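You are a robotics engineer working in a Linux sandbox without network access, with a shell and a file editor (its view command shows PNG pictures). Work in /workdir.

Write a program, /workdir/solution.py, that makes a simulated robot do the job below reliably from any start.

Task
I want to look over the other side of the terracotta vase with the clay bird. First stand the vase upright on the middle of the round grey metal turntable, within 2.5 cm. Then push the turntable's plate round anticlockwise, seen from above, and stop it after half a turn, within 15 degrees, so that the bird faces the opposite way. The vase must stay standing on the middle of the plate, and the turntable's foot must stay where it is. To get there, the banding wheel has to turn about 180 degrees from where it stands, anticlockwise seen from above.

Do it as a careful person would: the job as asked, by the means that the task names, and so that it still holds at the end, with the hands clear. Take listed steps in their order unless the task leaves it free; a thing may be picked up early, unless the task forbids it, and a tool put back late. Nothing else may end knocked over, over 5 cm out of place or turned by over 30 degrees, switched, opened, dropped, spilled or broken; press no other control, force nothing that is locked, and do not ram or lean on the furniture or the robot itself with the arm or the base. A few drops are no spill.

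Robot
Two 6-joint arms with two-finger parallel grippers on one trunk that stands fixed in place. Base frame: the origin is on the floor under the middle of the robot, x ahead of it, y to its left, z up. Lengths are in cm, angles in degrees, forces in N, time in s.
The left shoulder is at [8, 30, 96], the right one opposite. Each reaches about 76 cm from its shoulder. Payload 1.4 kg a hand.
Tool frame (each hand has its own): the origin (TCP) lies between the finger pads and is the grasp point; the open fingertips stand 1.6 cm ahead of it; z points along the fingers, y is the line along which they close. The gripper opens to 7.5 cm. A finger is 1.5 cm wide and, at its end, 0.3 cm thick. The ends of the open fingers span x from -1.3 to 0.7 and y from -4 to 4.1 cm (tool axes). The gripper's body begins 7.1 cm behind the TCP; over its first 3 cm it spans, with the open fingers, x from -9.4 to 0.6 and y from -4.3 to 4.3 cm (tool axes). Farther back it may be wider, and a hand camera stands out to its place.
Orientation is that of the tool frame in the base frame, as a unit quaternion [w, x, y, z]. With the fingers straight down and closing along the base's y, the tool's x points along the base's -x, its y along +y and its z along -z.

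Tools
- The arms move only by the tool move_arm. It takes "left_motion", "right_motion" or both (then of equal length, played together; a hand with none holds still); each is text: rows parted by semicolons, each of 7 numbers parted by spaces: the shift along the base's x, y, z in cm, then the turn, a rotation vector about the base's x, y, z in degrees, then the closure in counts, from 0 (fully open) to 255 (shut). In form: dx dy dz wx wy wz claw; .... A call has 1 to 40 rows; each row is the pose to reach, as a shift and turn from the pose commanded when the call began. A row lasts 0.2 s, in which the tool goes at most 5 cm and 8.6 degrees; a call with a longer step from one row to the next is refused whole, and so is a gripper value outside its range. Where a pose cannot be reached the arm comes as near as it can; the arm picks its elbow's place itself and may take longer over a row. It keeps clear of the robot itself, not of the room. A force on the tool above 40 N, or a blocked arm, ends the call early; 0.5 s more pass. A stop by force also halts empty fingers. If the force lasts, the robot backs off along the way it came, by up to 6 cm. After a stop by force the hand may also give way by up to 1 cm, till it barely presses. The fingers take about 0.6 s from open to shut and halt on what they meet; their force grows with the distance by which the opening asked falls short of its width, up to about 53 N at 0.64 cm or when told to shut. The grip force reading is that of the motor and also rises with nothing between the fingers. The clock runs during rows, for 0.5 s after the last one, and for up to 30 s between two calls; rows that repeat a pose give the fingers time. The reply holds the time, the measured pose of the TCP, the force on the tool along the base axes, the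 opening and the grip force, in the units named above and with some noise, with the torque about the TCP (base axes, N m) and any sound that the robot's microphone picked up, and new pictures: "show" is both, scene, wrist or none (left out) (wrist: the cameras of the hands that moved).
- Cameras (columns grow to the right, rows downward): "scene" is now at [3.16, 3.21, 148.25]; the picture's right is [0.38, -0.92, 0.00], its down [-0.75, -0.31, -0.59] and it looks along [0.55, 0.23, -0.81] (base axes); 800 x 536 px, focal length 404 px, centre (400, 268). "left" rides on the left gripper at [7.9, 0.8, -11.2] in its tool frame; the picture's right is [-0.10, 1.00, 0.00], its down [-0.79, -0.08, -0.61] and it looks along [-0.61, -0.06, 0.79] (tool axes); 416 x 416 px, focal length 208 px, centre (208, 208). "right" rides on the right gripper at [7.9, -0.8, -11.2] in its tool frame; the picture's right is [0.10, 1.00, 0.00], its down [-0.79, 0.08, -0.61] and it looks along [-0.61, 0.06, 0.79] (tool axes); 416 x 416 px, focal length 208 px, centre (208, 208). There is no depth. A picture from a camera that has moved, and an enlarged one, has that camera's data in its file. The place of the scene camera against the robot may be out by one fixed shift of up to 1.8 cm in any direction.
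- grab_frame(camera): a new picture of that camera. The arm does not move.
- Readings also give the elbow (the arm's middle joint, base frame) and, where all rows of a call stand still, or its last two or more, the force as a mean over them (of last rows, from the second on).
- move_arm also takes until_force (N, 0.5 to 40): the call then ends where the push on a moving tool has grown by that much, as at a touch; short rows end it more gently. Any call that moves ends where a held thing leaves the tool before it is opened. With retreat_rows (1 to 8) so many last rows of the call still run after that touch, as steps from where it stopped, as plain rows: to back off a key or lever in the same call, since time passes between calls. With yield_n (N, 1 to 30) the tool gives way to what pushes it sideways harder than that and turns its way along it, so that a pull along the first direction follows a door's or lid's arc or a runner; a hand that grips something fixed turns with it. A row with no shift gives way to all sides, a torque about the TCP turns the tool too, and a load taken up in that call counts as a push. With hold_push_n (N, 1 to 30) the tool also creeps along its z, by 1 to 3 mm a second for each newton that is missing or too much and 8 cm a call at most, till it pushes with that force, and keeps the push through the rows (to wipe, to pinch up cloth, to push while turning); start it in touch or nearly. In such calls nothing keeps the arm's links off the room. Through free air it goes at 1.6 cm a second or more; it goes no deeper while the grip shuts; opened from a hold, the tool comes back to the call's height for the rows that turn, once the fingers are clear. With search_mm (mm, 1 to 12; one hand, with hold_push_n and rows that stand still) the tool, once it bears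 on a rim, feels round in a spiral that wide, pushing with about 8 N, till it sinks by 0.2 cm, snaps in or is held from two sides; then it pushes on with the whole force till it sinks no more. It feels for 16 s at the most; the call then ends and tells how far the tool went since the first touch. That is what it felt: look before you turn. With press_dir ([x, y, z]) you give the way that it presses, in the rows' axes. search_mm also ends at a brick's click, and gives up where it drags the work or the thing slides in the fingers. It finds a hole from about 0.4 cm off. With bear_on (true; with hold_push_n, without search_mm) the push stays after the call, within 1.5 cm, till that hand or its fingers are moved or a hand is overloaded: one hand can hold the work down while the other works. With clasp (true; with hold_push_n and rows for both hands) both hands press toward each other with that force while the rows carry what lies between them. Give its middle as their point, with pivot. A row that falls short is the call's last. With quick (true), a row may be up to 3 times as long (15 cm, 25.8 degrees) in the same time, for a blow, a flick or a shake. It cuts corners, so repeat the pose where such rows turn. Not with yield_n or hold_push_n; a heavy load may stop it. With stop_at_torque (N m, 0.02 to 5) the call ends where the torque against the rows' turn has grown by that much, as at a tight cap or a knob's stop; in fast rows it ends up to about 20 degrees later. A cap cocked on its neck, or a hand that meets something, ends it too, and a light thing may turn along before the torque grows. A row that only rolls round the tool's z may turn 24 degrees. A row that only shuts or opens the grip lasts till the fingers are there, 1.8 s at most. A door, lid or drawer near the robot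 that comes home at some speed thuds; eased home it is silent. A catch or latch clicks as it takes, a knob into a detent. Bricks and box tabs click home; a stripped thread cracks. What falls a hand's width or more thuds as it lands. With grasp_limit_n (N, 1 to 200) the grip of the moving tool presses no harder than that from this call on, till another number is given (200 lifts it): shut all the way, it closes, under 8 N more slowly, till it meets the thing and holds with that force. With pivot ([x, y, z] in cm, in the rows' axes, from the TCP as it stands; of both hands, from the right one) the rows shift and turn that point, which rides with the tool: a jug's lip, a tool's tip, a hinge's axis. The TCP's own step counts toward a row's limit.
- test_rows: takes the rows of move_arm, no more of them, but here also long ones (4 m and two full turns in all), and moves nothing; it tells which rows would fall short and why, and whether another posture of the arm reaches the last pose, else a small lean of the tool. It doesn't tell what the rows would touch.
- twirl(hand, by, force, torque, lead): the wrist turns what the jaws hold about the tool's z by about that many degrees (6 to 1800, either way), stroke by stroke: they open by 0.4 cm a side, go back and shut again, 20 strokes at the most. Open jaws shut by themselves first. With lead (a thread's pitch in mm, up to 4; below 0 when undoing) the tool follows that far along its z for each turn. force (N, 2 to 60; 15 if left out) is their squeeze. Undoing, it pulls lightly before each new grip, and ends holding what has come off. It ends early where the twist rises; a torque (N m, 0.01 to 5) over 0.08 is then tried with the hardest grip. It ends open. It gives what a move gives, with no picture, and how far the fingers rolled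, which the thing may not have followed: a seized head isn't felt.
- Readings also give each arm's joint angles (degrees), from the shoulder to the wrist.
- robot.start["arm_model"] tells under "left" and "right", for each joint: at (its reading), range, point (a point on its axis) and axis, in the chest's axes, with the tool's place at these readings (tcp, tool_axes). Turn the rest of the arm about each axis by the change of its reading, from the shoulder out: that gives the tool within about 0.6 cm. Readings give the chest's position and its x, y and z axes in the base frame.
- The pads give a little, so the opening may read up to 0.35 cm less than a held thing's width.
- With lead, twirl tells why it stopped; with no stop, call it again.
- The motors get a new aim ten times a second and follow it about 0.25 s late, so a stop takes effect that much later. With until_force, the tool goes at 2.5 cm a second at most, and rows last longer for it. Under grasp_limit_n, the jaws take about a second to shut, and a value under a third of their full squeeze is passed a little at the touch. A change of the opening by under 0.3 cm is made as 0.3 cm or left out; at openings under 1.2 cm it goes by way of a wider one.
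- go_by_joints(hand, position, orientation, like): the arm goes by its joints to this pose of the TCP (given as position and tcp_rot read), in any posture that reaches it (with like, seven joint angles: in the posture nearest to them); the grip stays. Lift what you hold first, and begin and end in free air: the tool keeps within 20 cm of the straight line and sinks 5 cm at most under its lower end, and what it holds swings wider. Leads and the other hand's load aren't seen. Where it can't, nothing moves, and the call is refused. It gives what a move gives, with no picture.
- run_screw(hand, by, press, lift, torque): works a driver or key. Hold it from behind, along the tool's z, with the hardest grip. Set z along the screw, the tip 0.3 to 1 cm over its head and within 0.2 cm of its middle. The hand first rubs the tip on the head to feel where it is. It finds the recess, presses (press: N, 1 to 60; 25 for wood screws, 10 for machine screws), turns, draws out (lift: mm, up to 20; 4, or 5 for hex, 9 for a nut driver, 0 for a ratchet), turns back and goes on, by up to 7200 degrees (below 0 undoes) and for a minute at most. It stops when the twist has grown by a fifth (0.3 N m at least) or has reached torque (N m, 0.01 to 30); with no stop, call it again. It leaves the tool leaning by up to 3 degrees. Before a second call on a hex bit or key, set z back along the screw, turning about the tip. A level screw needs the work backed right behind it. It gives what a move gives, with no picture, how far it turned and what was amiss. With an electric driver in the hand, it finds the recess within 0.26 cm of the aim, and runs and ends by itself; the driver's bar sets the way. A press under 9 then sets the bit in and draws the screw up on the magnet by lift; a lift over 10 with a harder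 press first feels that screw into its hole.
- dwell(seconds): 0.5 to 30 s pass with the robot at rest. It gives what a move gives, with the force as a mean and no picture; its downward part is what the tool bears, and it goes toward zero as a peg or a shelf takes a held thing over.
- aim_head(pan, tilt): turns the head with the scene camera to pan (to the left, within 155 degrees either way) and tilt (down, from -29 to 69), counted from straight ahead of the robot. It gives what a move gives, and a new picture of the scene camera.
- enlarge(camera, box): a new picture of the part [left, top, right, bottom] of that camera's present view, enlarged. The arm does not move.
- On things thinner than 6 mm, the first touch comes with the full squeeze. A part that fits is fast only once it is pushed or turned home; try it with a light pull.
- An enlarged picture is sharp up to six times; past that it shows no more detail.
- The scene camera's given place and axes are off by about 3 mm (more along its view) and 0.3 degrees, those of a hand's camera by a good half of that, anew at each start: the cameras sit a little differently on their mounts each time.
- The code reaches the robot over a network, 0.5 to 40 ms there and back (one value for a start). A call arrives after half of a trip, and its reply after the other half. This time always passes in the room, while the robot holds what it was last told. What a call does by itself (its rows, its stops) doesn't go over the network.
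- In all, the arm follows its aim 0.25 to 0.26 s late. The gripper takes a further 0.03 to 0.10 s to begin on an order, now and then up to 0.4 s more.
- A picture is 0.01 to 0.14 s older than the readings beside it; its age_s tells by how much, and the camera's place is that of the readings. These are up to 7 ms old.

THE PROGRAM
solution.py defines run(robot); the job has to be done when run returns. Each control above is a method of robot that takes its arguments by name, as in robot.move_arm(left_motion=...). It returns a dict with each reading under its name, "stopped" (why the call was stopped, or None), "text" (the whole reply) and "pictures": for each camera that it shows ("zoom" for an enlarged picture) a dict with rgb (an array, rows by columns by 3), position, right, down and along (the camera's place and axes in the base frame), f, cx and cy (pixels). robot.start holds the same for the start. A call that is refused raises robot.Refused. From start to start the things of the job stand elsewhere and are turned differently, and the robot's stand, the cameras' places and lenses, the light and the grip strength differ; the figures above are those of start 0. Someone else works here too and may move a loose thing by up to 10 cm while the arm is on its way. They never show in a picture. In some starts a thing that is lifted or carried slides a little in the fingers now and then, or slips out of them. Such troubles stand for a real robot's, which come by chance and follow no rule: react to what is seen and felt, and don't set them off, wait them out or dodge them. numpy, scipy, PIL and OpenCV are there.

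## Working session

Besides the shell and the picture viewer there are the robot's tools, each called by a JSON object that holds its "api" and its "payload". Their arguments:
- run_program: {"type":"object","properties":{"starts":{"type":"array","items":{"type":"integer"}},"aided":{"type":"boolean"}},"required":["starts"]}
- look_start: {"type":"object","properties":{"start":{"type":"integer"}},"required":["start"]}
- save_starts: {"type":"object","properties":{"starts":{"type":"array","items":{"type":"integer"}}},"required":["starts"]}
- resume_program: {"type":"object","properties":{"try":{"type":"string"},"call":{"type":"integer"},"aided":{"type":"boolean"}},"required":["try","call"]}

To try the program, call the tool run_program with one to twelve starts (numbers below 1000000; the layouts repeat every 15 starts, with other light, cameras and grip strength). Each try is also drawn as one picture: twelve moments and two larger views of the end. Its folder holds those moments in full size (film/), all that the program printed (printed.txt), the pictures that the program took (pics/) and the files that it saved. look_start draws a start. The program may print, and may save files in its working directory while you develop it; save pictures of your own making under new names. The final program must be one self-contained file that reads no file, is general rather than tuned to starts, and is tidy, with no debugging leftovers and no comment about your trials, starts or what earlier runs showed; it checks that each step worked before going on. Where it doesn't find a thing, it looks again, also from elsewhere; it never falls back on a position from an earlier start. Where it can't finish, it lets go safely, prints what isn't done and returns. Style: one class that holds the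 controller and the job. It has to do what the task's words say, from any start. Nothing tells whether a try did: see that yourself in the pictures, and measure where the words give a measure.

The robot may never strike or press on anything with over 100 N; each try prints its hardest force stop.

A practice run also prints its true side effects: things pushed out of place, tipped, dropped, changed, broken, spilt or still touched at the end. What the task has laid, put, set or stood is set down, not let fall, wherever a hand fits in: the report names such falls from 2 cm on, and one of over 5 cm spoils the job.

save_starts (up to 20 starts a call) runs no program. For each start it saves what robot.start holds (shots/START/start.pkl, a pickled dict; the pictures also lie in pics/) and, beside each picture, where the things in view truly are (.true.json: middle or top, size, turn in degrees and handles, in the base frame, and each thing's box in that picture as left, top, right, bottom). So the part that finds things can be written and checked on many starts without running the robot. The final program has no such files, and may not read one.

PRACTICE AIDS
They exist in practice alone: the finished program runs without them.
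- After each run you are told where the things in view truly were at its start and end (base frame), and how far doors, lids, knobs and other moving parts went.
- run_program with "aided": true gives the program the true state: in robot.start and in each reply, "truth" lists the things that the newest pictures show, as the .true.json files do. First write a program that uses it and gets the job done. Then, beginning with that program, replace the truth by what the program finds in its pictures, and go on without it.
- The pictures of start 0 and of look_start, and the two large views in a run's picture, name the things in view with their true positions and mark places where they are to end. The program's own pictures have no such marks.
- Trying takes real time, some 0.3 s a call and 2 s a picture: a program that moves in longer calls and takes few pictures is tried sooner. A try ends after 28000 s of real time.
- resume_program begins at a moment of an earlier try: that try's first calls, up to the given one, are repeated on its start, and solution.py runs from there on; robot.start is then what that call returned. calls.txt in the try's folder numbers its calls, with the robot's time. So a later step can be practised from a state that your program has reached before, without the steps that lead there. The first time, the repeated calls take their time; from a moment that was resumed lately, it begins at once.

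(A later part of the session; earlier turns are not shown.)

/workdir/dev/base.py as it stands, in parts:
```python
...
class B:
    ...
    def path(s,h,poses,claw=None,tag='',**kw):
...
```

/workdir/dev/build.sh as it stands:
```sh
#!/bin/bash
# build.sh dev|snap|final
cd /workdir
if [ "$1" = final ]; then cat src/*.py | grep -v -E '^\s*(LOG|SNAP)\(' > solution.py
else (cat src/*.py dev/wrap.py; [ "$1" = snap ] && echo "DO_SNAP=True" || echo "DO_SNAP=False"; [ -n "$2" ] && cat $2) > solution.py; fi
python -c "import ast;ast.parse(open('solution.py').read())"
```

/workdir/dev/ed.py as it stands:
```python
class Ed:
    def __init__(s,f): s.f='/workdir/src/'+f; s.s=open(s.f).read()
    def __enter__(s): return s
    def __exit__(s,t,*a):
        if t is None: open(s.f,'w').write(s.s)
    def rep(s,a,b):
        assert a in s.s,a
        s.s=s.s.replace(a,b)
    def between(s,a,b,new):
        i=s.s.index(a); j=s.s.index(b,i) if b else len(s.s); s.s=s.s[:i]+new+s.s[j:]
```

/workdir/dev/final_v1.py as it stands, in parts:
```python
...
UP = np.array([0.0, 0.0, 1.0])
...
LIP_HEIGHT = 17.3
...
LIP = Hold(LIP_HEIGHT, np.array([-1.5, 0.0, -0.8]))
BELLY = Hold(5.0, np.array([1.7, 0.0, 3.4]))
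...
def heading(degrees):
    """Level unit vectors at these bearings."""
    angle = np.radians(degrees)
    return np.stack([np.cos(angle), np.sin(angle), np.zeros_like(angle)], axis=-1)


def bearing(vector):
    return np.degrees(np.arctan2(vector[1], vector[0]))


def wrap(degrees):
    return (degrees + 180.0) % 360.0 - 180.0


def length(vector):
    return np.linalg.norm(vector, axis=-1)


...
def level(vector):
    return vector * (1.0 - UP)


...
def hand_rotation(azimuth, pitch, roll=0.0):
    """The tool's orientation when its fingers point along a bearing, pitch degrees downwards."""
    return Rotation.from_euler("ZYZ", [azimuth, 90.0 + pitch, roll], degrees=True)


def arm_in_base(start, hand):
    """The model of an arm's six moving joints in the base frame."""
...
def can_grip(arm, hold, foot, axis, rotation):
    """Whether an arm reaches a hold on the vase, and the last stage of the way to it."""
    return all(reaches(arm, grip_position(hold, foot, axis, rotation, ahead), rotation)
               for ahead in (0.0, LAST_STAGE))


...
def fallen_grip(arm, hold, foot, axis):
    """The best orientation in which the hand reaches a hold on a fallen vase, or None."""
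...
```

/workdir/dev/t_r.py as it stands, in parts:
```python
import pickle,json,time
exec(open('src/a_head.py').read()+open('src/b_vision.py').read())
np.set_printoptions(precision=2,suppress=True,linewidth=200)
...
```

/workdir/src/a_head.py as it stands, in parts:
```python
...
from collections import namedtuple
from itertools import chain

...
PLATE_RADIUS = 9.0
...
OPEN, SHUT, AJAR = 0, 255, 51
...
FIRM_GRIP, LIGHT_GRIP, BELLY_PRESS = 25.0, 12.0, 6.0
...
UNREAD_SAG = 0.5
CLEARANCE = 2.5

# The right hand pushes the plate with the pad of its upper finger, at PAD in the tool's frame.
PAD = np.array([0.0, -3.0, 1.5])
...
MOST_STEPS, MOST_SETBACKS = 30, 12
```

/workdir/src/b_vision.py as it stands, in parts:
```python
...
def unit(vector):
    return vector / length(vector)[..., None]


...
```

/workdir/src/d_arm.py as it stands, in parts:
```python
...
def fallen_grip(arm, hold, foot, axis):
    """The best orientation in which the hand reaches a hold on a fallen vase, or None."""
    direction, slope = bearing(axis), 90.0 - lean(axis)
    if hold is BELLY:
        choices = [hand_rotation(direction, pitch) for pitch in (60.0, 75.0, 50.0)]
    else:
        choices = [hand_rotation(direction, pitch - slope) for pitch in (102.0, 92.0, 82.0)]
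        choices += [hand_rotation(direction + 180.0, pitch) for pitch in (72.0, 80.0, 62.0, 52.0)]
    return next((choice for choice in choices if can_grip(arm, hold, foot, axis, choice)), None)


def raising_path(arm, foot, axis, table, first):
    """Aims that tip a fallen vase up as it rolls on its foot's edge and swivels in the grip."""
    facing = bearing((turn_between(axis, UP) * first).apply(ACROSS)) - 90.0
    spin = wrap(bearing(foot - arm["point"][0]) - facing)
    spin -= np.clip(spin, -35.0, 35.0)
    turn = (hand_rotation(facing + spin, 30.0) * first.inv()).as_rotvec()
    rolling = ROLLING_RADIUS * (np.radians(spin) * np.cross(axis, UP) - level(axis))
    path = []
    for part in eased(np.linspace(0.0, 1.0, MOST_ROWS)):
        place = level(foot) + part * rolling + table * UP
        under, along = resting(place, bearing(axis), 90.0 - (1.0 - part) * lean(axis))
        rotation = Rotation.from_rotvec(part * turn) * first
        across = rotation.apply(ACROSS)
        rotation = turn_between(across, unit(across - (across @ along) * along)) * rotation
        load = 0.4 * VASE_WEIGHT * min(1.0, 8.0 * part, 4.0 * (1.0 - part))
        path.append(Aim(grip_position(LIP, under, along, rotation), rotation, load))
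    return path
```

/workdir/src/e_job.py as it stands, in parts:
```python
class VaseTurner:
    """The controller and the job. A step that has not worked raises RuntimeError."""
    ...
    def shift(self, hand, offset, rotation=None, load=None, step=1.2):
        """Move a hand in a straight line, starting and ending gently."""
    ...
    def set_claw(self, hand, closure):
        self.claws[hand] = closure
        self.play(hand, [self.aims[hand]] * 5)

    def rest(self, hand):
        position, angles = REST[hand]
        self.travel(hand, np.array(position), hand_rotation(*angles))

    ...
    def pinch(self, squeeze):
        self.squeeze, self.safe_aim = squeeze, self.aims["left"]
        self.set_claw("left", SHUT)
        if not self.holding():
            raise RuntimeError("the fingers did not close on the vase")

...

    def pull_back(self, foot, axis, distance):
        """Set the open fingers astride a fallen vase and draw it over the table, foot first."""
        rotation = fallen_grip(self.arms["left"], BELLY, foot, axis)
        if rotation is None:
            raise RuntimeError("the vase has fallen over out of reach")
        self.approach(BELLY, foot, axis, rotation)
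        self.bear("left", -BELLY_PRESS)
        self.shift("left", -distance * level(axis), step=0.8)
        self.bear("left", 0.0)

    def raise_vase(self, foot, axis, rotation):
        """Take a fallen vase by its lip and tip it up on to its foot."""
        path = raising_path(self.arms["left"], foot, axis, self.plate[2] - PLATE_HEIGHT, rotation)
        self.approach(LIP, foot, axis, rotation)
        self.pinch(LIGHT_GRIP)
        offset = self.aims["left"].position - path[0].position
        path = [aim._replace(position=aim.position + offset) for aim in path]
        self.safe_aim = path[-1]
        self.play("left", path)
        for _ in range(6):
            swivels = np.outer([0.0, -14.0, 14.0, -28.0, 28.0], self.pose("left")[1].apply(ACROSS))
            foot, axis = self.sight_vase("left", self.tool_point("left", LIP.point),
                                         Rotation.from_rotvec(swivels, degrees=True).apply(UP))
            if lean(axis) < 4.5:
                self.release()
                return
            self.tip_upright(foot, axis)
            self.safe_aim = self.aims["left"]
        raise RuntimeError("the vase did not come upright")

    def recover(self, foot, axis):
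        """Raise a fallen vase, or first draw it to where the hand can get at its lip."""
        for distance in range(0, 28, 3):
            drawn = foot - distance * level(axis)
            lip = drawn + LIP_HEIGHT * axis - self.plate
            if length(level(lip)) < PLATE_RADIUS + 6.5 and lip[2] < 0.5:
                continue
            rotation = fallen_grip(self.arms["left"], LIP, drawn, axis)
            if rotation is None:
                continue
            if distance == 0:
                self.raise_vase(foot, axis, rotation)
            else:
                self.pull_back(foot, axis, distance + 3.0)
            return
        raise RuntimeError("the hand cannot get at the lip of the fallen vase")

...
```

```bash
cd /workdir && ls shots/0 shots/0/pics 2>/dev/null | tr '\n' ' '; cat > dev/mc.py <<'EOF'
import pickle,json,glob,numpy as np,sys,collections
from itertools import product
from multiprocessing import Pool
sys.path.insert(0,'/workdir/dev')
from final_v1 import *
np.set_printoptions(precision=1,suppress=True)
arm=arm_in_base(pickle.load(open('/workdir/shots/14/start.pkl','rb')),'left')
L=[]
for k in range(15):
    T={}
    for f in glob.glob(f'/workdir/shots/{k}/**/*.true.json',recursive=True):
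        j=json.load(open(f)); j=j['things'] if isinstance(j,dict) else j
        for t in j: T[t['name']]=t
    if 'bird vase' in T and 'banding wheel plate' in T: L.append((np.array(T['bird vase']['centre']),np.array(T['banding wheel plate']['top'])))
def belly(foot,axis,sw,pt):
    d=bearing(axis); r=wrap(bearing(foot-arm['point'][0])-d)
    return any(can_grip(arm,BELLY,foot,axis,hand_rotation(d+np.clip(r,-s,s),p)) for s in sw for p in pt)
def plan(foot,axis,plate,D,SW,sw,pt):
    for dist,s in product(D,SW):
        if dist==0 and s: continue
        off=-dist*heading(bearing(axis)+s); lip=foot+off+LIP_HEIGHT*axis-plate
        g=length(level(foot-plate+np.outer(np.linspace(0,1.1,12),off)))
        if length(level(lip))<15.5 or g.min()<min(g[0],15): continue
        if fallen_grip(arm,LIP,foot+off,axis) is None: continue
        return 'direct' if dist==0 else 'pull' if belly(foot,axis,sw,pt) else 'NOBELLY'
    return 'NOPLACE'
def one(i):
    r=np.random.default_rng(i); v,p=L[i%len(L)]; a=r.uniform(0,360)
    mid=level(v)+r.uniform(9,18)*heading(a)+r.uniform(-7,7)*heading(a+90)+(p[2]-8.25+4.4)*UP
    axis=heading(a+r.uniform(-15,15)); foot=mid-8.7*axis
    if length(level(foot-p+np.outer([1,6,12],axis))).min()<13: return None
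    return (plan(foot,axis,p,range(0,28,3),(0,),(0,),(60,75,50)),plan(foot,axis,p,range(0,34,3),(0,30,-30,60,-60),(0,25),(60,75,50,40,30)),mid,wrap(bearing(axis)))
if __name__=='__main__':
    R=[x for x in Pool().map(one,range(240)) if x]
    print(len(L),collections.Counter(x[0] for x in R),collections.Counter(x[1] for x in R))
    for x in R:
        if x[1][0]=='N': print(*x[:3],round(x[3]))
EOF
time python dev/mc.py
```

```text
shots/0: pics start.pkl  shots/0/pics: 000_left.json 000_left.png 000_left.true.json 000_right.json 000_right.png 000_right.true.json 000_scene.json 000_scene.png 000_scene.true.json 15 Counter({'direct': 102, 'pull': 97, 'NOPLACE': 21, 'NOBELLY': 4}) Counter({'pull': 122, 'direct': 102})
real	0m46.550s
user	1m25.498s
sys	0m0.073s
```

```bash
cd /workdir && cat > /tmp/e2.py <<'EOF'
exec(open('/workdir/dev/ed.py').read())
with Ed('a_head.py') as e:
    e.rep("from itertools import chain","from itertools import chain, product")
with Ed('d_arm.py') as e:
    e.rep('''        choices = [hand_rotation(direction, pitch) for pitch in (60.0, 75.0, 50.0)]
''','''        skew = np.clip(wrap(bearing(foot - arm["point"][0]) - direction), -25.0, 25.0)
        choices = [hand_rotation(direction + swing, pitch)
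                   for swing, pitch in product((0.0, skew), (60.0, 75.0, 50.0, 40.0, 30.0))]
''')
    e.rep('''def raising_path(''','''def pulls(foot, axis, plate):
    """Shifts of a fallen vase, shortest first, that miss the wheel and leave room at the lip."""
    ways = -heading(bearing(axis) + np.array([0.0, 30.0, -30.0, 60.0, -60.0]))
    for pull in chain([np.zeros(3)], *(distance * ways for distance in range(3, 34, 3))):
        gaps = length(level(foot - plate + np.outer(np.linspace(0.0, 1.1, 12), pull)))
        lip = foot + pull + LIP_HEIGHT * axis - plate
        lip_free = length(level(lip)) > WHEEL_BERTH or lip[2] > 0.5
        if lip_free and gaps.min() >= min(gaps[0], WHEEL_BERTH):
            yield pull


def raising_path(''')
with Ed('a_head.py') as e:
    e.rep("CLEARANCE = 2.5\n","CLEARANCE = 2.5\nWHEEL_BERTH = PLATE_RADIUS + 6.5\n")
with Ed('e_job.py') as e:
    e.rep("def pull_back(self, foot, axis, distance):","def pull_back(self, foot, axis, pull):")
    e.rep('self.shift("left", -distance * level(axis), step=0.8)','self.shift("left", pull, step=0.8)')
    e.between('''        for distance in range(0, 28, 3):''','''        raise RuntimeError("the hand cannot get at''','''        for pull in pulls(foot, axis, self.plate):
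            rotation = fallen_grip(self.arms["left"], LIP, foot + pull, axis)
            if rotation is None:
                continue
            if pull.any():
                self.pull_back(foot, axis, pull + 3.0 * unit(pull))
            else:
                self.raise_vase(foot, axis, rotation)
            return
''')
EOF
python /tmp/e2.py; cat > dev/x_res.py <<'EOF'
MOST_SETBACKS=3; MOST_STEPS=4
def _rh(self):
    self.rest('left'); self.rest('right')
VaseTurner.raise_hands=_rh
EOF
dev/build.sh dev dev/x_res.py
```

```text
(no output)
```

{"api": "resume_program", "payload": {"try": "027_start104", "call": 31, "aided": true}}

```text
start 104: the program ran to its end; ended at 196 s after 97 calls; force stops 0; side effects: vase tipped; picture: runs/028_start104/film.png
truly, at the start (base frame, cm): bird vase middle [61.6, 32.5, 85.0], turned 174.0 degrees; banding wheel plate top [47.9, -3.5, 84.5], turned -51.0 degrees; banding wheel middle [47.9, -3.5, 83.8], turned to -0.0 degrees (shut 0.0, open 360.0); clay ball middle [39.6, 35.4, 77.5]; banding wheel stand middle [47.9, -3.5, 79.2], turned -51.0 degrees; clay tub lid middle [62.0, 55.4, 81.4], turned -41.0 degrees; clay tub middle [62.0, 55.4, 78.9], turned -41.0 degrees; right table drawer middle [68.2, -25.7, 67.8], slid to 0.0 (shut 0.0, open 25.0); round rolling board middle [71.1, 9.9, 76.5], turned -51.0 degrees; small round clay cutter middle [18.0, 62.3, 77.3], turned -51.0 degrees; needle tool middle [79.1, -9.8, 76.8], turned 45.0 degrees; kingfisher sketch middle [80.3, 43.1, 76.3], its own corners [[67.6, 41.2, 76.3], [77.8, 30.5, 76.3], [93.0, 45.1, 76.3], [82.7, 55.7, 76.3]], 100% lying open; large round clay cutter middle [25.0, 71.1, 77.3], turned -51.0 degrees
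truly, at the end (base frame, cm): bird vase middle [49.7, 31.7, 80.3], turned -88.0 degrees; banding wheel plate top [47.9, -3.5, 84.5], turned -51.0 degrees; banding wheel middle [47.9, -3.5, 83.8], turned to -0.0 degrees (shut 0.0, open 360.0); clay ball middle [39.6, 35.4, 77.5]; small round clay cutter middle [18.0, 62.3, 77.3], turned -51.0 degrees; clay tub lid middle [62.0, 55.4, 81.4], turned -41.0 degrees; left table drawer middle [24.3, 28.8, 67.8], slid to 0.0 (shut 0.0, open 25.0); fan rotor middle [47.8, 77.3, 102.8], turned to 0.0 degrees (shut 0.0, open 180.0); banding wheel stand middle [47.9, -3.5, 79.2], turned -51.0 degrees; clay tub middle [62.0, 55.4, 78.9], turned -41.0 degrees; large round clay cutter middle [25.0, 71.1, 77.3], turned -51.0 degrees
truly, parts that move: banding wheel turns from 0 (shut) to 360 (open) degrees: -0 at the start, -0 to -0 on the way, -0 at the end; right table drawer slides from 0 (shut) to 250 (open) mm: 0 at the start, 0 to 0 on the way, 0 at the end; fan rotor turns from 0 (shut) to 180 (open) degrees: 0 at the start, 0 to 0 on the way, 0 at the end; left table drawer slides from 0 (shut) to 250 (open) mm: 0 at the start, 0 to 0 on the way, 0 at the end
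Setback: stopped in row 13 (left hand): the held thing left the tool; the commanded pose is now the measured one.
Not done: the vase does not stand on the middle of the plate.
Not done: the plate has turned by 0 of 180 degrees.
```

```bash
cd /workdir && sed -E 's/ +/ /g' runs/028_start104/log.txt | cut -c1-170 | grep -v "plate at\|clear_hands\|rest.travel\|standing"
```

```text
 fallen [72.1 34.24 81.01] [0.6 0.8 0.01] 0.84
 turned 0.00 [24.1 37.37 -4.07]
10 approach.travel.shift t57 l [ 65.05 33. 106.34] Fz -2.4 gap 7.49 | v [28.9 44.3 -9.9] yaw -33.0 tilt 91 w -0.0
11 approach.travel.shift t59 l [65.43 32.7 90.69] Fz 1.8 gap 7.49 | v [28.9 44.3 -9.9] yaw -33.0 tilt 91 w -0.0
 sight left [72.45 33.18 83.44] [35.17 45.01] 0.57
 lip in tool 11.00 [-1. -0.77 -1.47]
13 approach.line_up.shift t61 l [64.9 31.76 90.34] Fz -1.6 gap 7.49 | v [28.9 44.3 -9.9] yaw -33.0 tilt 91 w -0.0
 sight left [72.58 33.06 83.72] [34.36 45.66] 0.58
 lip in tool 11.00 [-2.27 -0.32 -0.96]
15 approach.line_up.shift t62 l [65.14 31.66 92.38] Fz -2.8 gap 7.49 | v [28.9 44.3 -9.9] yaw -33.0 tilt 91 w -0.0
 sight left [72.47 33.07 83.75] [34.57 45.52] 0.69
 lip in tool 11.00 [-0.47 -0.12 -0.15]
17 pull_back.approach.shift t64 l [69.77 33.99 91.27] Fz -0.3 gap 7.49 | v [28.9 44.3 -9.9] yaw -33.0 tilt 91 w -0.0
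 sight left [72.34 33.2 83.43] [34.94 45.21] 0.75
 lip in tool 5.00 [1.76 0.18 0.84]
19 approach.line_up.shift t66 l [69.75 34.01 89.86] Fz 1.7 gap 7.49 | v [28.9 44.3 -9.9] yaw -33.0 tilt 91 w -0.0
 sight left [72.29 33.15 83.35] [34.65 45.44] 0.70
 lip in tool 5.00 [0.61 0.16 0.14]
21 pull_back.approach.shift t68 l [73.78 35.79 87.23] Fz 0.8 gap 7.49 | v [29. 44.3 -9.9] yaw -33.0 tilt 91 w -0.0
 sight left [72.15 33.12 83.46] [39.45 41.41] 0.77
 lip in tool 0.00 [0.37 0.03 0.04]
23 pull_back.bear.shift t71 l [73.67 35.72 86.83] Fz 4.7 gap 7.49 | v [29. 44.3 -9.8] yaw -34.0 tilt 91 w -0.0
24 recover.pull_back.shift t79 l [43.32 25.01 82.91] Fz -1.8 gap 7.49 | v [29.3 42.6 -9.9] yaw -67.0 tilt 91 w -0.0
25 pull_back.bear.shift t82 l [45.39 24.63 85.64] Fz -1.2 gap 7.49 | v [29.3 42.6 -9.9] yaw -67.0 tilt 91 w -0.0
 fallen [68.98 36.76 81.15] [0.95 0.3 0. ] 0.75
 turned 0.00 [20.99 39.89 -3.93]
33 approach.travel.shift t96 l [ 64.51 35.32 106.69] Fz -6.8 gap 7.49 | v [29.3 42.6 -9.9] yaw -67.0 tilt 91 w -0.0
34 approach.travel.shift t98 l [64.59 35.38 92.53] Fz 2.1 gap 7.49 | v [29.3 42.6 -9.9] yaw -67.0 tilt 91 w -0.0
 sight left [69.74 36. 83.22] [54.43 17.09] 0.68
 lip in tool 11.00 [-1.12 -0.97 -1. ]
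36 approach.line_up.shift t99 l [64.63 34.42 93.31] Fz -0.9 gap 7.49 | v [29.3 42.6 -9.9] yaw -67.0 tilt 91 w -0.0
 sight left [69.8 35.95 83.36] [54.46 17.03] 0.70
 lip in tool 11.00 [-0.89 -0.1 -0.36]
38 pull_back.approach.shift t101 l [69.18 35.68 89.83] Fz -1.2 gap 7.49 | v [29.3 42.6 -9.9] yaw -67.0 tilt 91 w -0.0
 sight left [69.94 35.93 83.32] [54.73 16.26] 0.80
 lip in tool 5.00 [-0.56 -0.12 -0.08]
40 pull_back.approach.shift t103 l [73.01 36.52 87.1 ] Fz 0.3 gap 7.49 | v [29.4 42.6 -9.9] yaw -68.0 tilt 91 w -0.0
 sight left [70.54 35.6 83.24] [54.68 16.08] 0.97
 lip in tool 0.00 [-0.52 -0.22 0.51]
42 approach.line_up.shift t104 l [73.77 36.44 87.28] Fz 1.6 gap 7.49 | v [29.5 42.6 -9.9] yaw -68.0 tilt 91 w -0.0
 sight left [71.08 35.53 83.37] [54.7 15.93] 0.94
 lip in tool 0.00 [-0.37 -0.15 0.37]
44 pull_back.bear.shift t108 l [73.62 36.45 86.93] Fz 6.5 gap 7.49 | v [29.5 42.6 -9.9] yaw -68.0 tilt 91 w -0.0
45 recover.pull_back.shift t116 l [39.46 27.27 83.18] Fz -0.5 gap 7.49 | v [29. 42.4 -9.9] yaw -71.0 tilt 91 w -0.0
46 recover.pull_back.shift t117 l [39.21 27.16 83.27] Fz -1.2 gap 7.49 | v [29. 42.4 -9.9] yaw -71.0 tilt 91 w -0.0
47 pull_back.bear.shift t120 l [41.84 26.88 85.68] Fz -2.0 gap 7.49 | v [29. 42.4 -9.9] yaw -71.0 tilt 91 w -0.0
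 fallen [68.41 37. 81.25] [0.97 0.25 0. ] 0.82
 turned 0.00 [20.42 40.13 -3.83]
55 approach.travel.shift t133 l [ 63.85 36.15 106.79] Fz -4.8 gap 7.49 | v [29. 42.4 -9.9] yaw -71.0 tilt 91 w -0.0
56 approach.travel.shift t135 l [64.07 36. 92.67] Fz 1.7 gap 7.49 | v [29. 42.4 -9.9] yaw -71.0 tilt 91 w -0.0
 sight left [68.67 36.37 83.63] [55.64 13.32] 0.65
 lip in tool 11.00 [-0.85 -0.88 -1.48]
58 approach.line_up.shift t137 l [63.61 34.94 92.39] Fz -0.9 gap 7.49 | v [29. 42.4 -9.9] yaw -71.0 tilt 91 w -0.0
 sight left [69.22 36.31 83.49] [55.41 13.72] 0.67
 lip in tool 11.00 [-2.19 -0.1 -0.71]
60 approach.line_up.shift t138 l [64.2 34.99 95.15] Fz -2.3 gap 7.49 | v [29. 42.4 -9.9] yaw -71.0 tilt 91 w -0.0
 sight left [69.39 36.43 83.54] [55.4 13.94] 0.72
 lip in tool 11.00 [0.28 0.1 0.75]
62 pull_back.approach.shift t140 l [68.89 35.78 92.09] Fz -1.0 gap 7.49 | v [29. 42.4 -9.9] yaw -71.0 tilt 91 w -0.0
 sight left [69.76 36.35 83.28] [55.39 13.69] 0.73
 lip in tool 5.00 [1.07 0.29 1.48]
64 approach.line_up.shift t141 l [69.19 36.26 90.88] Fz 1.8 gap 7.49 | v [29. 42.4 -9.9] yaw -71.0 tilt 91 w -0.0
 sight left [69.33 36.28 83.6 ] [55.65 13.2 ] 0.78
 lip in tool 5.00 [ 0.53 -0.14 -0.03]
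66 pull_back.approach.shift t143 l [73.03 37.02 87.6 ] Fz 0.5 gap 7.49 | v [29. 42.4 -9.9] yaw -71.0 tilt 91 w -0.0
 sight left [70.16 35.95 83.2 ] [55.53 12.91] 0.95
 lip in tool 0.00 [ 0.16 -0.42 0.53]
68 approach.line_up.shift t144 l [73.52 36.87 87.32] Fz -0.2 gap 7.49 | v [29.1 42.4 -9.9] yaw -71.0 tilt 91 w -0.0
 sight left [70.32 35.82 83.21] [55.41 13.32] 0.96
 lip in tool 0.00 [ 0.14 -0.27 0.09]
70 pull_back.bear.shift t148 l [73.53 36.82 86.89] Fz 7.8 gap 7.49 | v [29.1 42.4 -9.9] yaw -71.0 tilt 91 w -0.0
71 recover.pull_back.shift t156 l [39.05 29.22 83.81] Fz 0.3 gap 7.49 | v [ 1.7 34.7 -10.2] yaw -86.0 tilt 91 w -0.0
72 recover.pull_back.shift t157 l [38.92 29.13 83.75] Fz 0.0 gap 7.49 | v [ 1.7 35.2 -9.9] yaw -86.0 tilt 91 w -0.0
73 pull_back.bear.shift t160 l [40.28 29.06 85.1 ] Fz -1.3 gap 7.49 | v [ 1.7 35.2 -9.9] yaw -87.0 tilt 91 w -0.0
 fallen [40.59 32.42 81.2 ] [ 1. -0.04 -0.01] 0.83
 turned 0.00 [-7.4 35.54 -3.88]
81 approach.travel.shift t172 l [ 54.23 31.98 105.27] Fz -1.0 gap 7.49 | v [ 1.7 35.2 -9.9] yaw -88.0 tilt 91 w -0.0
82 approach.travel.shift t174 l [55. 31.93 91.29] Fz 0.1 gap 7.49 | v [ 1.7 35.2 -9.9] yaw -88.0 tilt 91 w -0.0
 sight left [43.64 32.2 80.08] [56.75 -5.12] 0.91
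 lip in tool 11.00 [-2.52 -1.14 0.08]
84 approach.line_up.shift t176 l [57.08 30.89 91.35] Fz -2.1 gap 7.49 | v [ 1.7 35.2 -9.9] yaw -88.0 tilt 91 w -0.0
 sight left [43.68 32.1 80.27] [56.77 -5.21] 0.89
 lip in tool 11.00 [ 0.3 -0.3 -0.19]
86 raise_vase.approach.shift t178 l [58.24 30.81 85.86] Fz 0.6 gap 7.49 | v [ 1.7 35.2 -9.9] yaw -88.0 tilt 91 w -0.0
 sight left [43.12 32.08 80.2 ] [56.76 -5.46] 0.82
 lip in tool 5.00 [ 0.42 -0.32 0.13]
88 approach.line_up.shift t179 l [58.01 30.59 85.68] Fz 0.6 gap 7.49 | v [ 1.7 35.2 -9.9] yaw -88.0 tilt 91 w -0.0
 sight left [43.21 31.92 80.13] [56.73 -5.49] 0.84
 lip in tool 5.00 [ 0.01 -0.26 0.01]
90 raise_vase.approach.shift t181 l [58.71 30.51 80.71] Fz -0.3 gap 7.49 | v [ 1.7 35.2 -9.9] yaw -88.0 tilt 91 w -0.0
 sight left [42.84 31.64 79.93] [56.83 -4.9 ] 0.87
 lip in tool 0.00 [ 0.06 -0.29 0.22]
92 raise_vase.pinch.set_claw t184 l [58.73 30.49 80.49] Fz 1.9 gap 5.88 | v [ 1.7 35.3 -9.9] yaw -87.0 tilt 91 w -0.0
93 recover.raise_vase t187 l [57.51 30.6 84.26] Fz 0.1 gap 4.2 STOP stopped in row 13 (left hand): the held thing left the tool; the commanded pose is now the measured on
 SETBACK stopped in row 13 (left hand): the held thing left the tool; the commanded pose is now the measured one
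```

View /workdir/runs/028_start104/film.png

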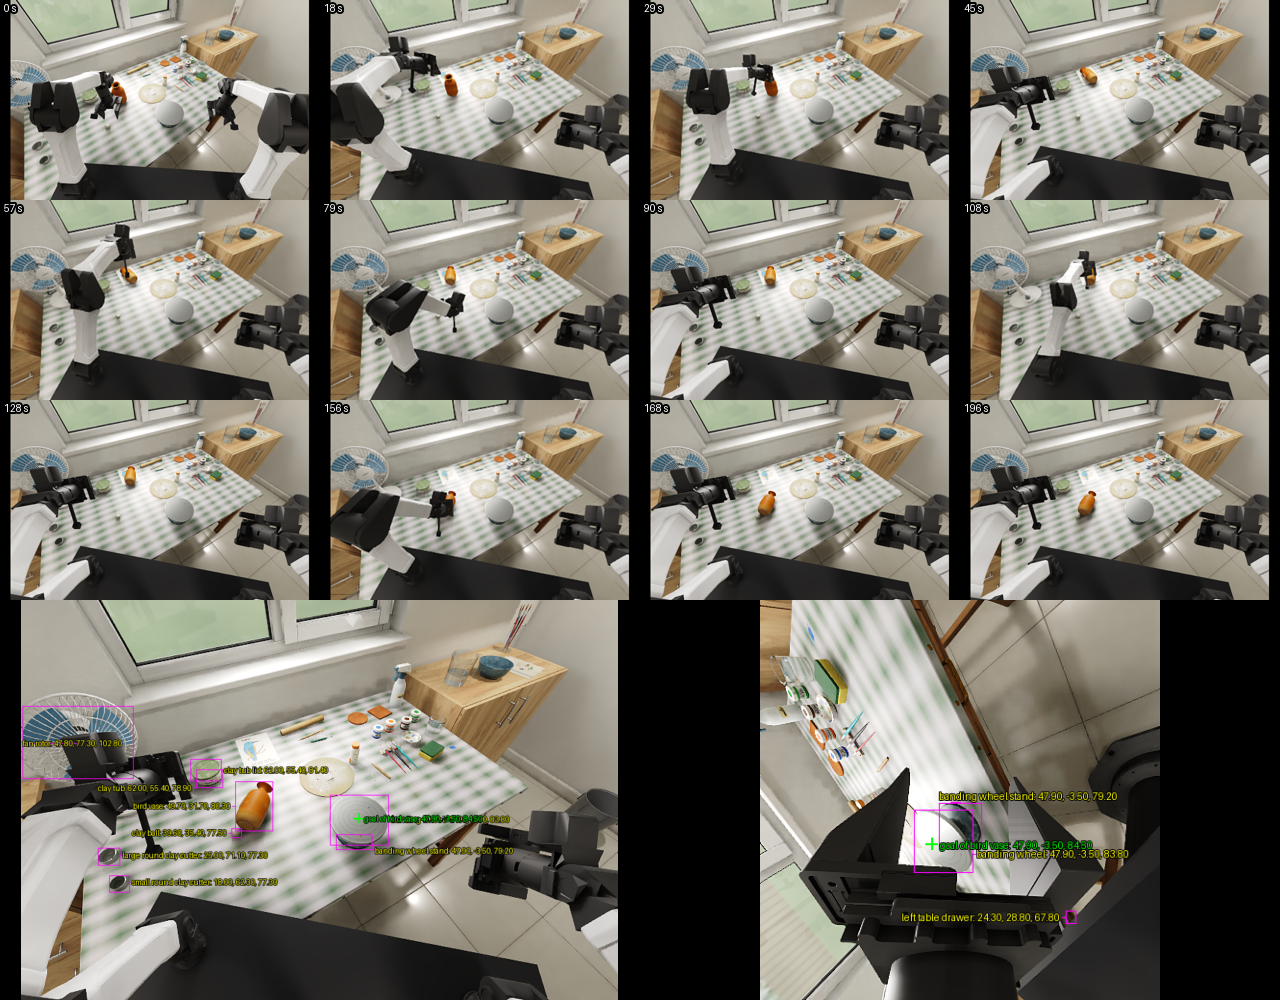

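```bash
cd /workdir && cat > /tmp/e3.py <<'EOF'
exec(open('/workdir/dev/ed.py').read())
with Ed('e_job.py') as e:
    e.rep('"""Set the open fingers astride a fallen vase and draw it over the table, foot first."""','"""Set the fingers astride a fallen vase and draw it over the table, foot first."""')
    e.rep('''        self.shift("left", pull, step=0.8)
''','''        self.pinch(LIGHT_GRIP)
        self.shift("left", pull, step=0.9)
        self.set_claw("left", OPEN)
''')
EOF
python /tmp/e3.py; dev/build.sh dev dev/x_res.py; cat > dev/lr.sh <<'EOF'
sed -E 's/ +/ /g' /workdir/runs/$1*/log.txt | cut -c1-170 | grep -v "plate at\|clear_hands\|rest.travel\|standing\|approach\|lip in\|sight\|turned\|stroke"
EOF
```

```text
(no output)
```

{"api": "resume_program", "payload": {"try": "027_start104", "call": 31, "aided": true}}

```text
start 104: the program ran to its end; ended at 165 s after 91 calls; force stops 0; side effects: vase tipped; picture: runs/029_start104/film.png
truly, at the start (base frame, cm): bird vase middle [61.6, 32.5, 85.0], turned 174.0 degrees; banding wheel plate top [47.9, -3.5, 84.5], turned -51.0 degrees; banding wheel middle [47.9, -3.5, 83.8], turned to -0.0 degrees (shut 0.0, open 360.0); clay ball middle [39.6, 35.4, 77.5]; banding wheel stand middle [47.9, -3.5, 79.2], turned -51.0 degrees; clay tub lid middle [62.0, 55.4, 81.4], turned -41.0 degrees; clay tub middle [62.0, 55.4, 78.9], turned -41.0 degrees; right table drawer middle [68.2, -25.7, 67.8], slid to 0.0 (shut 0.0, open 25.0); round rolling board middle [71.1, 9.9, 76.5], turned -51.0 degrees; small round clay cutter middle [18.0, 62.3, 77.3], turned -51.0 degrees; needle tool middle [79.1, -9.8, 76.8], turned 45.0 degrees; kingfisher sketch middle [80.3, 43.1, 76.3], its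 own corners [[67.6, 41.2, 76.3], [77.8, 30.5, 76.3], [93.0, 45.1, 76.3], [82.7, 55.7, 76.3]], 100% lying open; large round clay cutter middle [25.0, 71.1, 77.3], turned -51.0 degrees
truly, at the end (base frame, cm): bird vase middle [77.4, 40.0, 80.4], turned -65.0 degrees; banding wheel plate top [47.9, -3.5, 84.5], turned -51.0 degrees; banding wheel middle [47.9, -3.5, 83.8], turned to -0.0 degrees (shut 0.0, open 360.0); clay ball middle [39.6, 35.4, 77.5]; small round clay cutter middle [18.0, 62.3, 77.3], turned -51.0 degrees; clay tub lid middle [62.0, 55.4, 81.4], turned -41.0 degrees; fan rotor middle [47.8, 77.3, 102.8], turned to 0.0 degrees (shut 0.0, open 180.0); left table drawer middle [24.3, 28.8, 67.8], slid to 0.0 (shut 0.0, open 25.0); banding wheel stand middle [47.9, -3.5, 79.2], turned -51.0 degrees; clay tub middle [62.0, 55.4, 78.9], turned -41.0 degrees; large round clay cutter middle [25.0, 71.1, 77.3], turned -51.0 degrees
truly, parts that move: banding wheel turns from 0 (shut) to 360 (open) degrees: -0 at the start, -0 to -0 on the way, -0 at the end; right table drawer slides from 0 (shut) to 250 (open) mm: 0 at the start, 0 to 0 on the way, 0 at the end; fan rotor turns from 0 (shut) to 180 (open) degrees: 0 at the start, 0 to 0 on the way, 0 at the end; left table drawer slides from 0 (shut) to 250 (open) mm: 0 at the start, 0 to 0 on the way, 0 at the end; desk fan speed dial turns from 0 (shut) to 120 (open) degrees: 0 at the start, 0 to 0 on the way, 0 at the end
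Setback: stopped in row 10 (left hand): the held thing left the tool; the commanded pose is now the measured one.
Setback: stopped in row 11 (left hand): the held thing left the tool; the commanded pose is now the measured one.
Setback: stopped in row 11 (left hand): the held thing left the tool; the commanded pose is now the measured one.
Not done: the vase does not stand on the middle of the plate.
Not done: the plate has turned by 0 of 180 degrees.
```

```bash
cd /workdir && sh dev/lr.sh 029
```

```text
 fallen [72.07 34.24 81.02] [0.61 0.8 0.01] 0.84
31 pull_back.bear.shift t75 l [73.83 35.73 86.8 ] Fz 8.1 gap 7.49 | v [29. 44.3 -9.9] yaw -35.0 tilt 91 w -0.0
32 pull_back.pinch.set_claw t77 l [73.9 35.74 86.89] Fz 7.5 gap 7.32 | v [29.2 44.4 -9.9] yaw -35.0 tilt 91 w -0.0
33 recover.pull_back.shift t81 l [66.16 33.69 81.76] Fz 0.1 gap 3.62 STOP stopped in row 10 (left hand): the held thing left the tool; the commanded pose is now the measu
 SETBACK stopped in row 10 (left hand): the held thing left the tool; the commanded pose is now the measured one
 fallen [71.59 34.95 81.15] [0.7 0.71 0.01] 0.85
61 pull_back.bear.shift t115 l [73.79 36.4 86.85] Fz 6.1 gap 7.49 | v [29.5 44.3 -9.9] yaw -41.0 tilt 91 w -0.0
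62 pull_back.pinch.set_claw t117 l [73.89 36.44 87.18] Fz 7.3 gap 6.84 | v [29.9 44.3 -9.9] yaw -44.0 tilt 91 w -0.0
63 recover.pull_back.shift t120 l [63.97 34.82 79.92] Fz -0.1 gap 3.43 STOP stopped in row 11 (left hand): the held thing left the tool; the commanded pose is now the mea
 SETBACK stopped in row 11 (left hand): the held thing left the tool; the commanded pose is now the measured one
 fallen [70.8 35.52 81.06] [0.82 0.57 0.01] 0.83
85 pull_back.bear.shift t151 l [73.59 35.53 86.62] Fz 7.5 gap 7.49 | v [29.8 43.6 -9.9] yaw -51.0 tilt 91 w -0.0
86 pull_back.pinch.set_claw t152 l [73.59 35.54 86.63] Fz 7.8 gap 7.46 | v [29.8 43.6 -9.9] yaw -51.0 tilt 91 w -0.0
87 recover.pull_back.shift t155 l [64.31 34.91 80.65] Fz -0.7 gap 5.04 STOP stopped in row 11 (left hand): the held thing left the tool; the commanded pose is now the mea
 SETBACK stopped in row 11 (left hand): the held thing left the tool; the commanded pose is now the measured one
```

```bash
cd /workdir && cat > /tmp/e4.py <<'EOF'
exec(open('/workdir/dev/ed.py').read())
with Ed('e_job.py') as e:
    e.rep('"""Set the fingers astride a fallen vase and draw it over the table, foot first."""','"""Set the open fingers astride a fallen vase and draw it over the table, foot first."""')
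    e.rep('''        self.pinch(LIGHT_GRIP)
        self.shift("left", pull, step=0.9)
        self.set_claw("left", OPEN)
''','''        self.shift("left", pull, step=0.8)
''')
EOF
python /tmp/e4.py; sed -i 's/MOST_STEPS=4/MOST_STEPS=8/' dev/x_res.py; dev/build.sh dev dev/x_res.py; tail -22 runs/028_start104/calls.txt | tr '\n' ';'
```

```text
107 166.3 s move_arm;108 166.3 s enlarge;109 167.6 s aim_head;110 167.7 s enlarge;111 168.5 s enlarge;112 171.9 s move_arm;113 174.3 s move_arm;114 174.3 s grab_frame;115 175.8 s move_arm;116 175.8 s grab_frame;117 178.0 s move_arm;118 178.0 s grab_frame;119 179.1 s move_arm;120 179.1 s grab_frame;121 181.0 s move_arm;122 181.0 s grab_frame;123 183.8 s move_arm;124 187.3 s move_arm;125 189.0 s move_arm;126 191.0 s move_arm;127 193.3 s move_arm;128 196.1 s move_arm;
```

{"api": "resume_program", "payload": {"try": "028_start104", "call": 109, "aided": true}}

```text
start 104: the program ran to its end; ended at 328 s after 110 calls; force stops 0; side effects: none; picture: runs/030_start104/film.png
truly, at the start (base frame, cm): bird vase middle [61.6, 32.5, 85.0], turned 174.0 degrees; banding wheel plate top [47.9, -3.5, 84.5], turned -51.0 degrees; banding wheel middle [47.9, -3.5, 83.8], turned to -0.0 degrees (shut 0.0, open 360.0); clay ball middle [39.6, 35.4, 77.5]; banding wheel stand middle [47.9, -3.5, 79.2], turned -51.0 degrees; clay tub lid middle [62.0, 55.4, 81.4], turned -41.0 degrees; clay tub middle [62.0, 55.4, 78.9], turned -41.0 degrees; right table drawer middle [68.2, -25.7, 67.8], slid to 0.0 (shut 0.0, open 25.0); round rolling board middle [71.1, 9.9, 76.5], turned -51.0 degrees; small round clay cutter middle [18.0, 62.3, 77.3], turned -51.0 degrees; needle tool middle [79.1, -9.8, 76.8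], turned 45.0 degrees; kingfisher sketch middle [80.3, 43.1, 76.3], its own corners [[67.6, 41.2, 76.3], [77.8, 30.5, 76.3], [93.0, 45.1, 76.3], [82.7, 55.7, 76.3]], 100% lying open; large round clay cutter middle [25.0, 71.1, 77.3], turned -51.0 degrees
truly, at the end (base frame, cm): bird vase middle [46.9, -4.2, 93.2], turned 10.0 degrees; banding wheel middle [47.9, -3.5, 83.8], turned to 183.2 degrees (shut 0.0, open 360.0); clay ball middle [39.5, 36.7, 77.5]; small round clay cutter middle [18.0, 62.3, 77.3], turned -51.0 degrees; left table drawer middle [24.3, 28.8, 67.8], slid to 0.0 (shut 0.0, open 25.0); clay tub lid middle [62.0, 55.4, 81.4], turned -41.0 degrees; fan rotor middle [47.8, 77.3, 102.8], turned to 0.0 degrees (shut 0.0, open 180.0); large round clay cutter middle [25.0, 71.1, 77.3], turned -51.0 degrees; banding wheel stand middle [47.9, -3.5, 79.2], turned -51.0 degrees; clay tub middle [62.0, 55.4, 78.9], turned -41.0 degrees
truly, parts that move: banding wheel turns from 0 (shut) to 360 (open) degrees: -0 at the start, -2.5 to 184.7 on the way, 183.2 at the end; right table drawer slides from 0 (shut) to 250 (open) mm: 0 at the start, 0 to 0 on the way, 0 at the end; fan rotor turns from 0 (shut) to 180 (open) degrees: 0 at the start, 0 to 0 on the way, 0 at the end; left table drawer slides from 0 (shut) to 250 (open) mm: 0 at the start, 0 to 0 on the way, 0 at the end; desk fan speed dial turns from 0 (shut) to 120 (open) degrees: 0 at the start, 0 to 0 on the way, 0 at the end
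Setback: the left arm fell short.
Done: the vase stands on the plate, turned by 182 degrees.
```

```bash
cd /workdir && sh dev/lr.sh 030
```

```text
 fallen [40.6 32.42 81.2 ] [ 1. -0.04 -0.01] 0.83
21 raise_vase.pinch.set_claw t190 l [58.77 30.24 80.25] Fz 2.1 gap 5.86 | v [ 1.8 35.2 -9.9] yaw -86.0 tilt 91 w -0.0
22 recover.raise_vase t198 l [40.55 31.13 94.06] Fz 2.9 gap 5.83 | v [-7.3 34.8 -8.6] yaw -170.0 tilt 7 w -0.0
24 raise_vase.release.set_claw t201 l [40.64 31.09 94.13] Fz 0.9 gap 7.49 | v [-8.4 34.9 -8.3] yaw -171.0 tilt 1 w -0.0
 SETBACK the left arm fell short
 grip -17.83 0.00 30.00
44 stand_vase.pinch.set_claw t222 l [38.68 31.32 93.43] Fz -1.4 gap 5.78 | v [-8.4 34.9 -8.3] yaw -171.0 tilt 0 w -0.0
46 lift.bear.shift t224 l [39. 31.35 93.83] Fz -3.7 gap 5.78 | v [-8.2 34.9 -8. ] yaw -170.0 tilt 0 w -0.0
47 stand_vase.lift.shift t227 l [ 39.17 31.43 104.39] Fz -6.9 gap 5.76 | v [-7.9 35.3 2.1] yaw -171.0 tilt 3 w -0.0
51 carry.tip_upright.shift t235 l [ 47.64 -3.36 105.51] Fz -5.9 gap 5.76 | v [1.4 2.7 1.9] yaw -173.0 tilt 8 w -0.0
 down [1.32 3.44 0.02] [-2.59 -6.53] 0.80
54 carry.tip_upright.shift t236 l [ 47.3 -4.63 105.91] Fz -8.3 gap 5.76 | v [0.8 0.6 2.8] yaw -172.0 tilt 1 w -0.0
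 down [-0.85 -1.88 0.02] [-0.91 -0.4 ] 0.66
57 stand_vase.set_down.shift t239 l [ 47.35 -4.75 103.04] Fz -2.2 gap 5.76 | v [ 0.8 0.6 -0.1] yaw -172.0 tilt 1 w 0.3
58 set_down.bear.shift t242 l [ 47.36 -4.98 102.75] Fz -1.0 gap 5.76 | v [0.9 0.5 0. ] yaw -171.0 tilt 1 w 1.7
 down [ 0.47 -0.19 0.02] [-1.17 -0.43] 0.68
60 stand_vase.release.set_claw t244 l [ 47.34 -4.99 102.75] Fz 2.1 gap 7.46 | v [1. 0.6 0. ] yaw -171.0 tilt 0 w 1.7
 remaining 179.00 [0.44 0.29 0. ]
 middle [ 0.56 0.76 -1.09]
 remaining 107.00 [-0.36 0.84 0. ]
 middle [ 0.3 0.35 -0.87]
 remaining 40.00 [-1.09 0.33 0. ]
 middle [ 0.34 0.44 -0.95]
 remaining -1.50 [-1.09 -0.25 0. ]
```

```bash
cd /workdir && sed -E 's/ +/ /g' runs/030_start104/log.txt | cut -c1-170 | grep -B6 -A5 SETBACK; python - <<'EOF'
import pickle
L=pickle.load(open('/workdir/runs/030_start104/log.pkl','rb'))
for e in L:
    if 'out of reach' in e.get('text',''): print(e['tag']); print(e['text'][:700])
EOF
```

```text
 sight left [42.8 31.65 79.9 ] [56.75 -5.29] 0.90
 lip in tool 0.00 [ 0.02 -0.13 -0.04]
21 raise_vase.pinch.set_claw t190 l [58.77 30.24 80.25] Fz 2.1 gap 5.86 | v [ 1.8 35.2 -9.9] yaw -86.0 tilt 91 w -0.0
22 recover.raise_vase t198 l [40.55 31.13 94.06] Fz 2.9 gap 5.83 | v [-7.3 34.8 -8.6] yaw -170.0 tilt 7 w -0.0
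 sight left [39.71 31.84 78.5 ] [ 2.08 -2.84] 0.84
24 raise_vase.release.set_claw t201 l [40.64 31.09 94.13] Fz 0.9 gap 7.49 | v [-8.4 34.9 -8.3] yaw -171.0 tilt 1 w -0.0
 SETBACK the left arm fell short
25 clear_hands.shift t203 l [39.39 31.01 98.82] Fz -3.3 gap 7.49 | v [-8.5 34.9 -8.2] yaw -171.0 tilt 0 w -0.0
26 rest.travel.shift t204 l [ 39.57 30.95 103.74] Fz -2.5 gap 7.49 | v [-8.5 34.9 -8.2] yaw -171.0 tilt 0 w -0.0
27 rest.travel.shift t206 l [ 32.11 42.06 104.64] Fz 0.2 gap 7.49 | v [-8.5 34.9 -8.2] yaw -171.0 tilt 0 w -0.0
 plate at [47.99 -3.13 85.09] 0.98
 standing [54.18 -8.66 85.09] 0.05
raise_vase.release.set_claw
clock: 200.8
left_position: [40.64, 31.09, 94.13]
left_tcp_rot: [0.53, 0.021, 0.848, -0.003]
left_contact_force: [1.2, 0.7, 0.9]
left_mean force: [1.34, 0.1, 0.61]
left_moment: [-0.02, 0.03, -0.01]
left_finger_gap: 7.49
left_grip_force: 0.0
left_joint angles: [-3.8, -20.1, 0.0, 152.7, -16.5, 84.9, -3.5]
left_elbow: [-1.1, 29.48, 120.79]
left hand out of reach, approached as far as the arm can: row 1 (row 1: the arm can't take that pose from this posture; short by 0.0 cm and 4.0 degrees)
right_position: [33.05, -33.98, 99.03]
right_tcp_rot: [0.213, -0.674, 0.675, -0.212]
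right_contact_force: [1.2, -0.5, 0.7]
right_mean force: [1.25, 0.61, -0.05]
right_moment: [-0.02, -0.05, -0.04]
right_finge
```

```bash
cd /workdir && dev/build.sh final && cp solution.py dev/final_v2.py && awk 'length>100' solution.py; grep -c -E "LOG|SNAP|truth|open\(" solution.py; diff dev/final_v1.py solution.py
```

```text
0
8c8
< from itertools import chain
---
> from itertools import chain, product
62a63
> WHEEL_BERTH = PLATE_RADIUS + 6.5
434c435,437
<         choices = [hand_rotation(direction, pitch) for pitch in (60.0, 75.0, 50.0)]
---
>         skew = np.clip(wrap(bearing(foot - arm["point"][0]) - direction), -25.0, 25.0)
>         choices = [hand_rotation(direction + swing, pitch)
>                    for swing, pitch in product((0.0, skew), (60.0, 75.0, 50.0, 40.0, 30.0))]
440a444,454
> def pulls(foot, axis, plate):
>     """Shifts of a fallen vase, shortest first, that miss the wheel and leave room at the lip."""
>     ways = -heading(bearing(axis) + np.array([0.0, 30.0, -30.0, 60.0, -60.0]))
>     for pull in chain([np.zeros(3)], *(distance * ways for distance in range(3, 34, 3))):
>         gaps = length(level(foot - plate + np.outer(np.linspace(0.0, 1.1, 12), pull)))
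>         lip = foot + pull + LIP_HEIGHT * axis - plate
>         lip_free = length(level(lip)) > WHEEL_BERTH or lip[2] > 0.5
>         if lip_free and gaps.min() >= min(gaps[0], WHEEL_BERTH):
>             yield pull
> 
> 
754c768
<     def pull_back(self, foot, axis, distance):
---
>     def pull_back(self, foot, axis, pull):
761c775
<         self.shift("left", -distance * level(axis), step=0.8)
---
>         self.shift("left", pull, step=0.8)
786,791c800,801
<         for distance in range(0, 28, 3):
<             drawn = foot - distance * level(axis)
<             lip = drawn + LIP_HEIGHT * axis - self.plate
<             if length(level(lip)) < PLATE_RADIUS + 6.5 and lip[2] < 0.5:
<                 continue
<             rotation = fallen_grip(self.arms["left"], LIP, drawn, axis)
---
>         for pull in pulls(foot, axis, self.plate):
>             rotation = fallen_grip(self.arms["left"], LIP, foot + pull, axis)
794,795c804,805
<             if distance == 0:
<                 self.raise_vase(foot, axis, rotation)
---
>             if pull.any():
>                 self.pull_back(foot, axis, pull + 3.0 * unit(pull))
797c807
<                 self.pull_back(foot, axis, distance + 3.0)
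---
>                 self.raise_vase(foot, axis, rotation)
```

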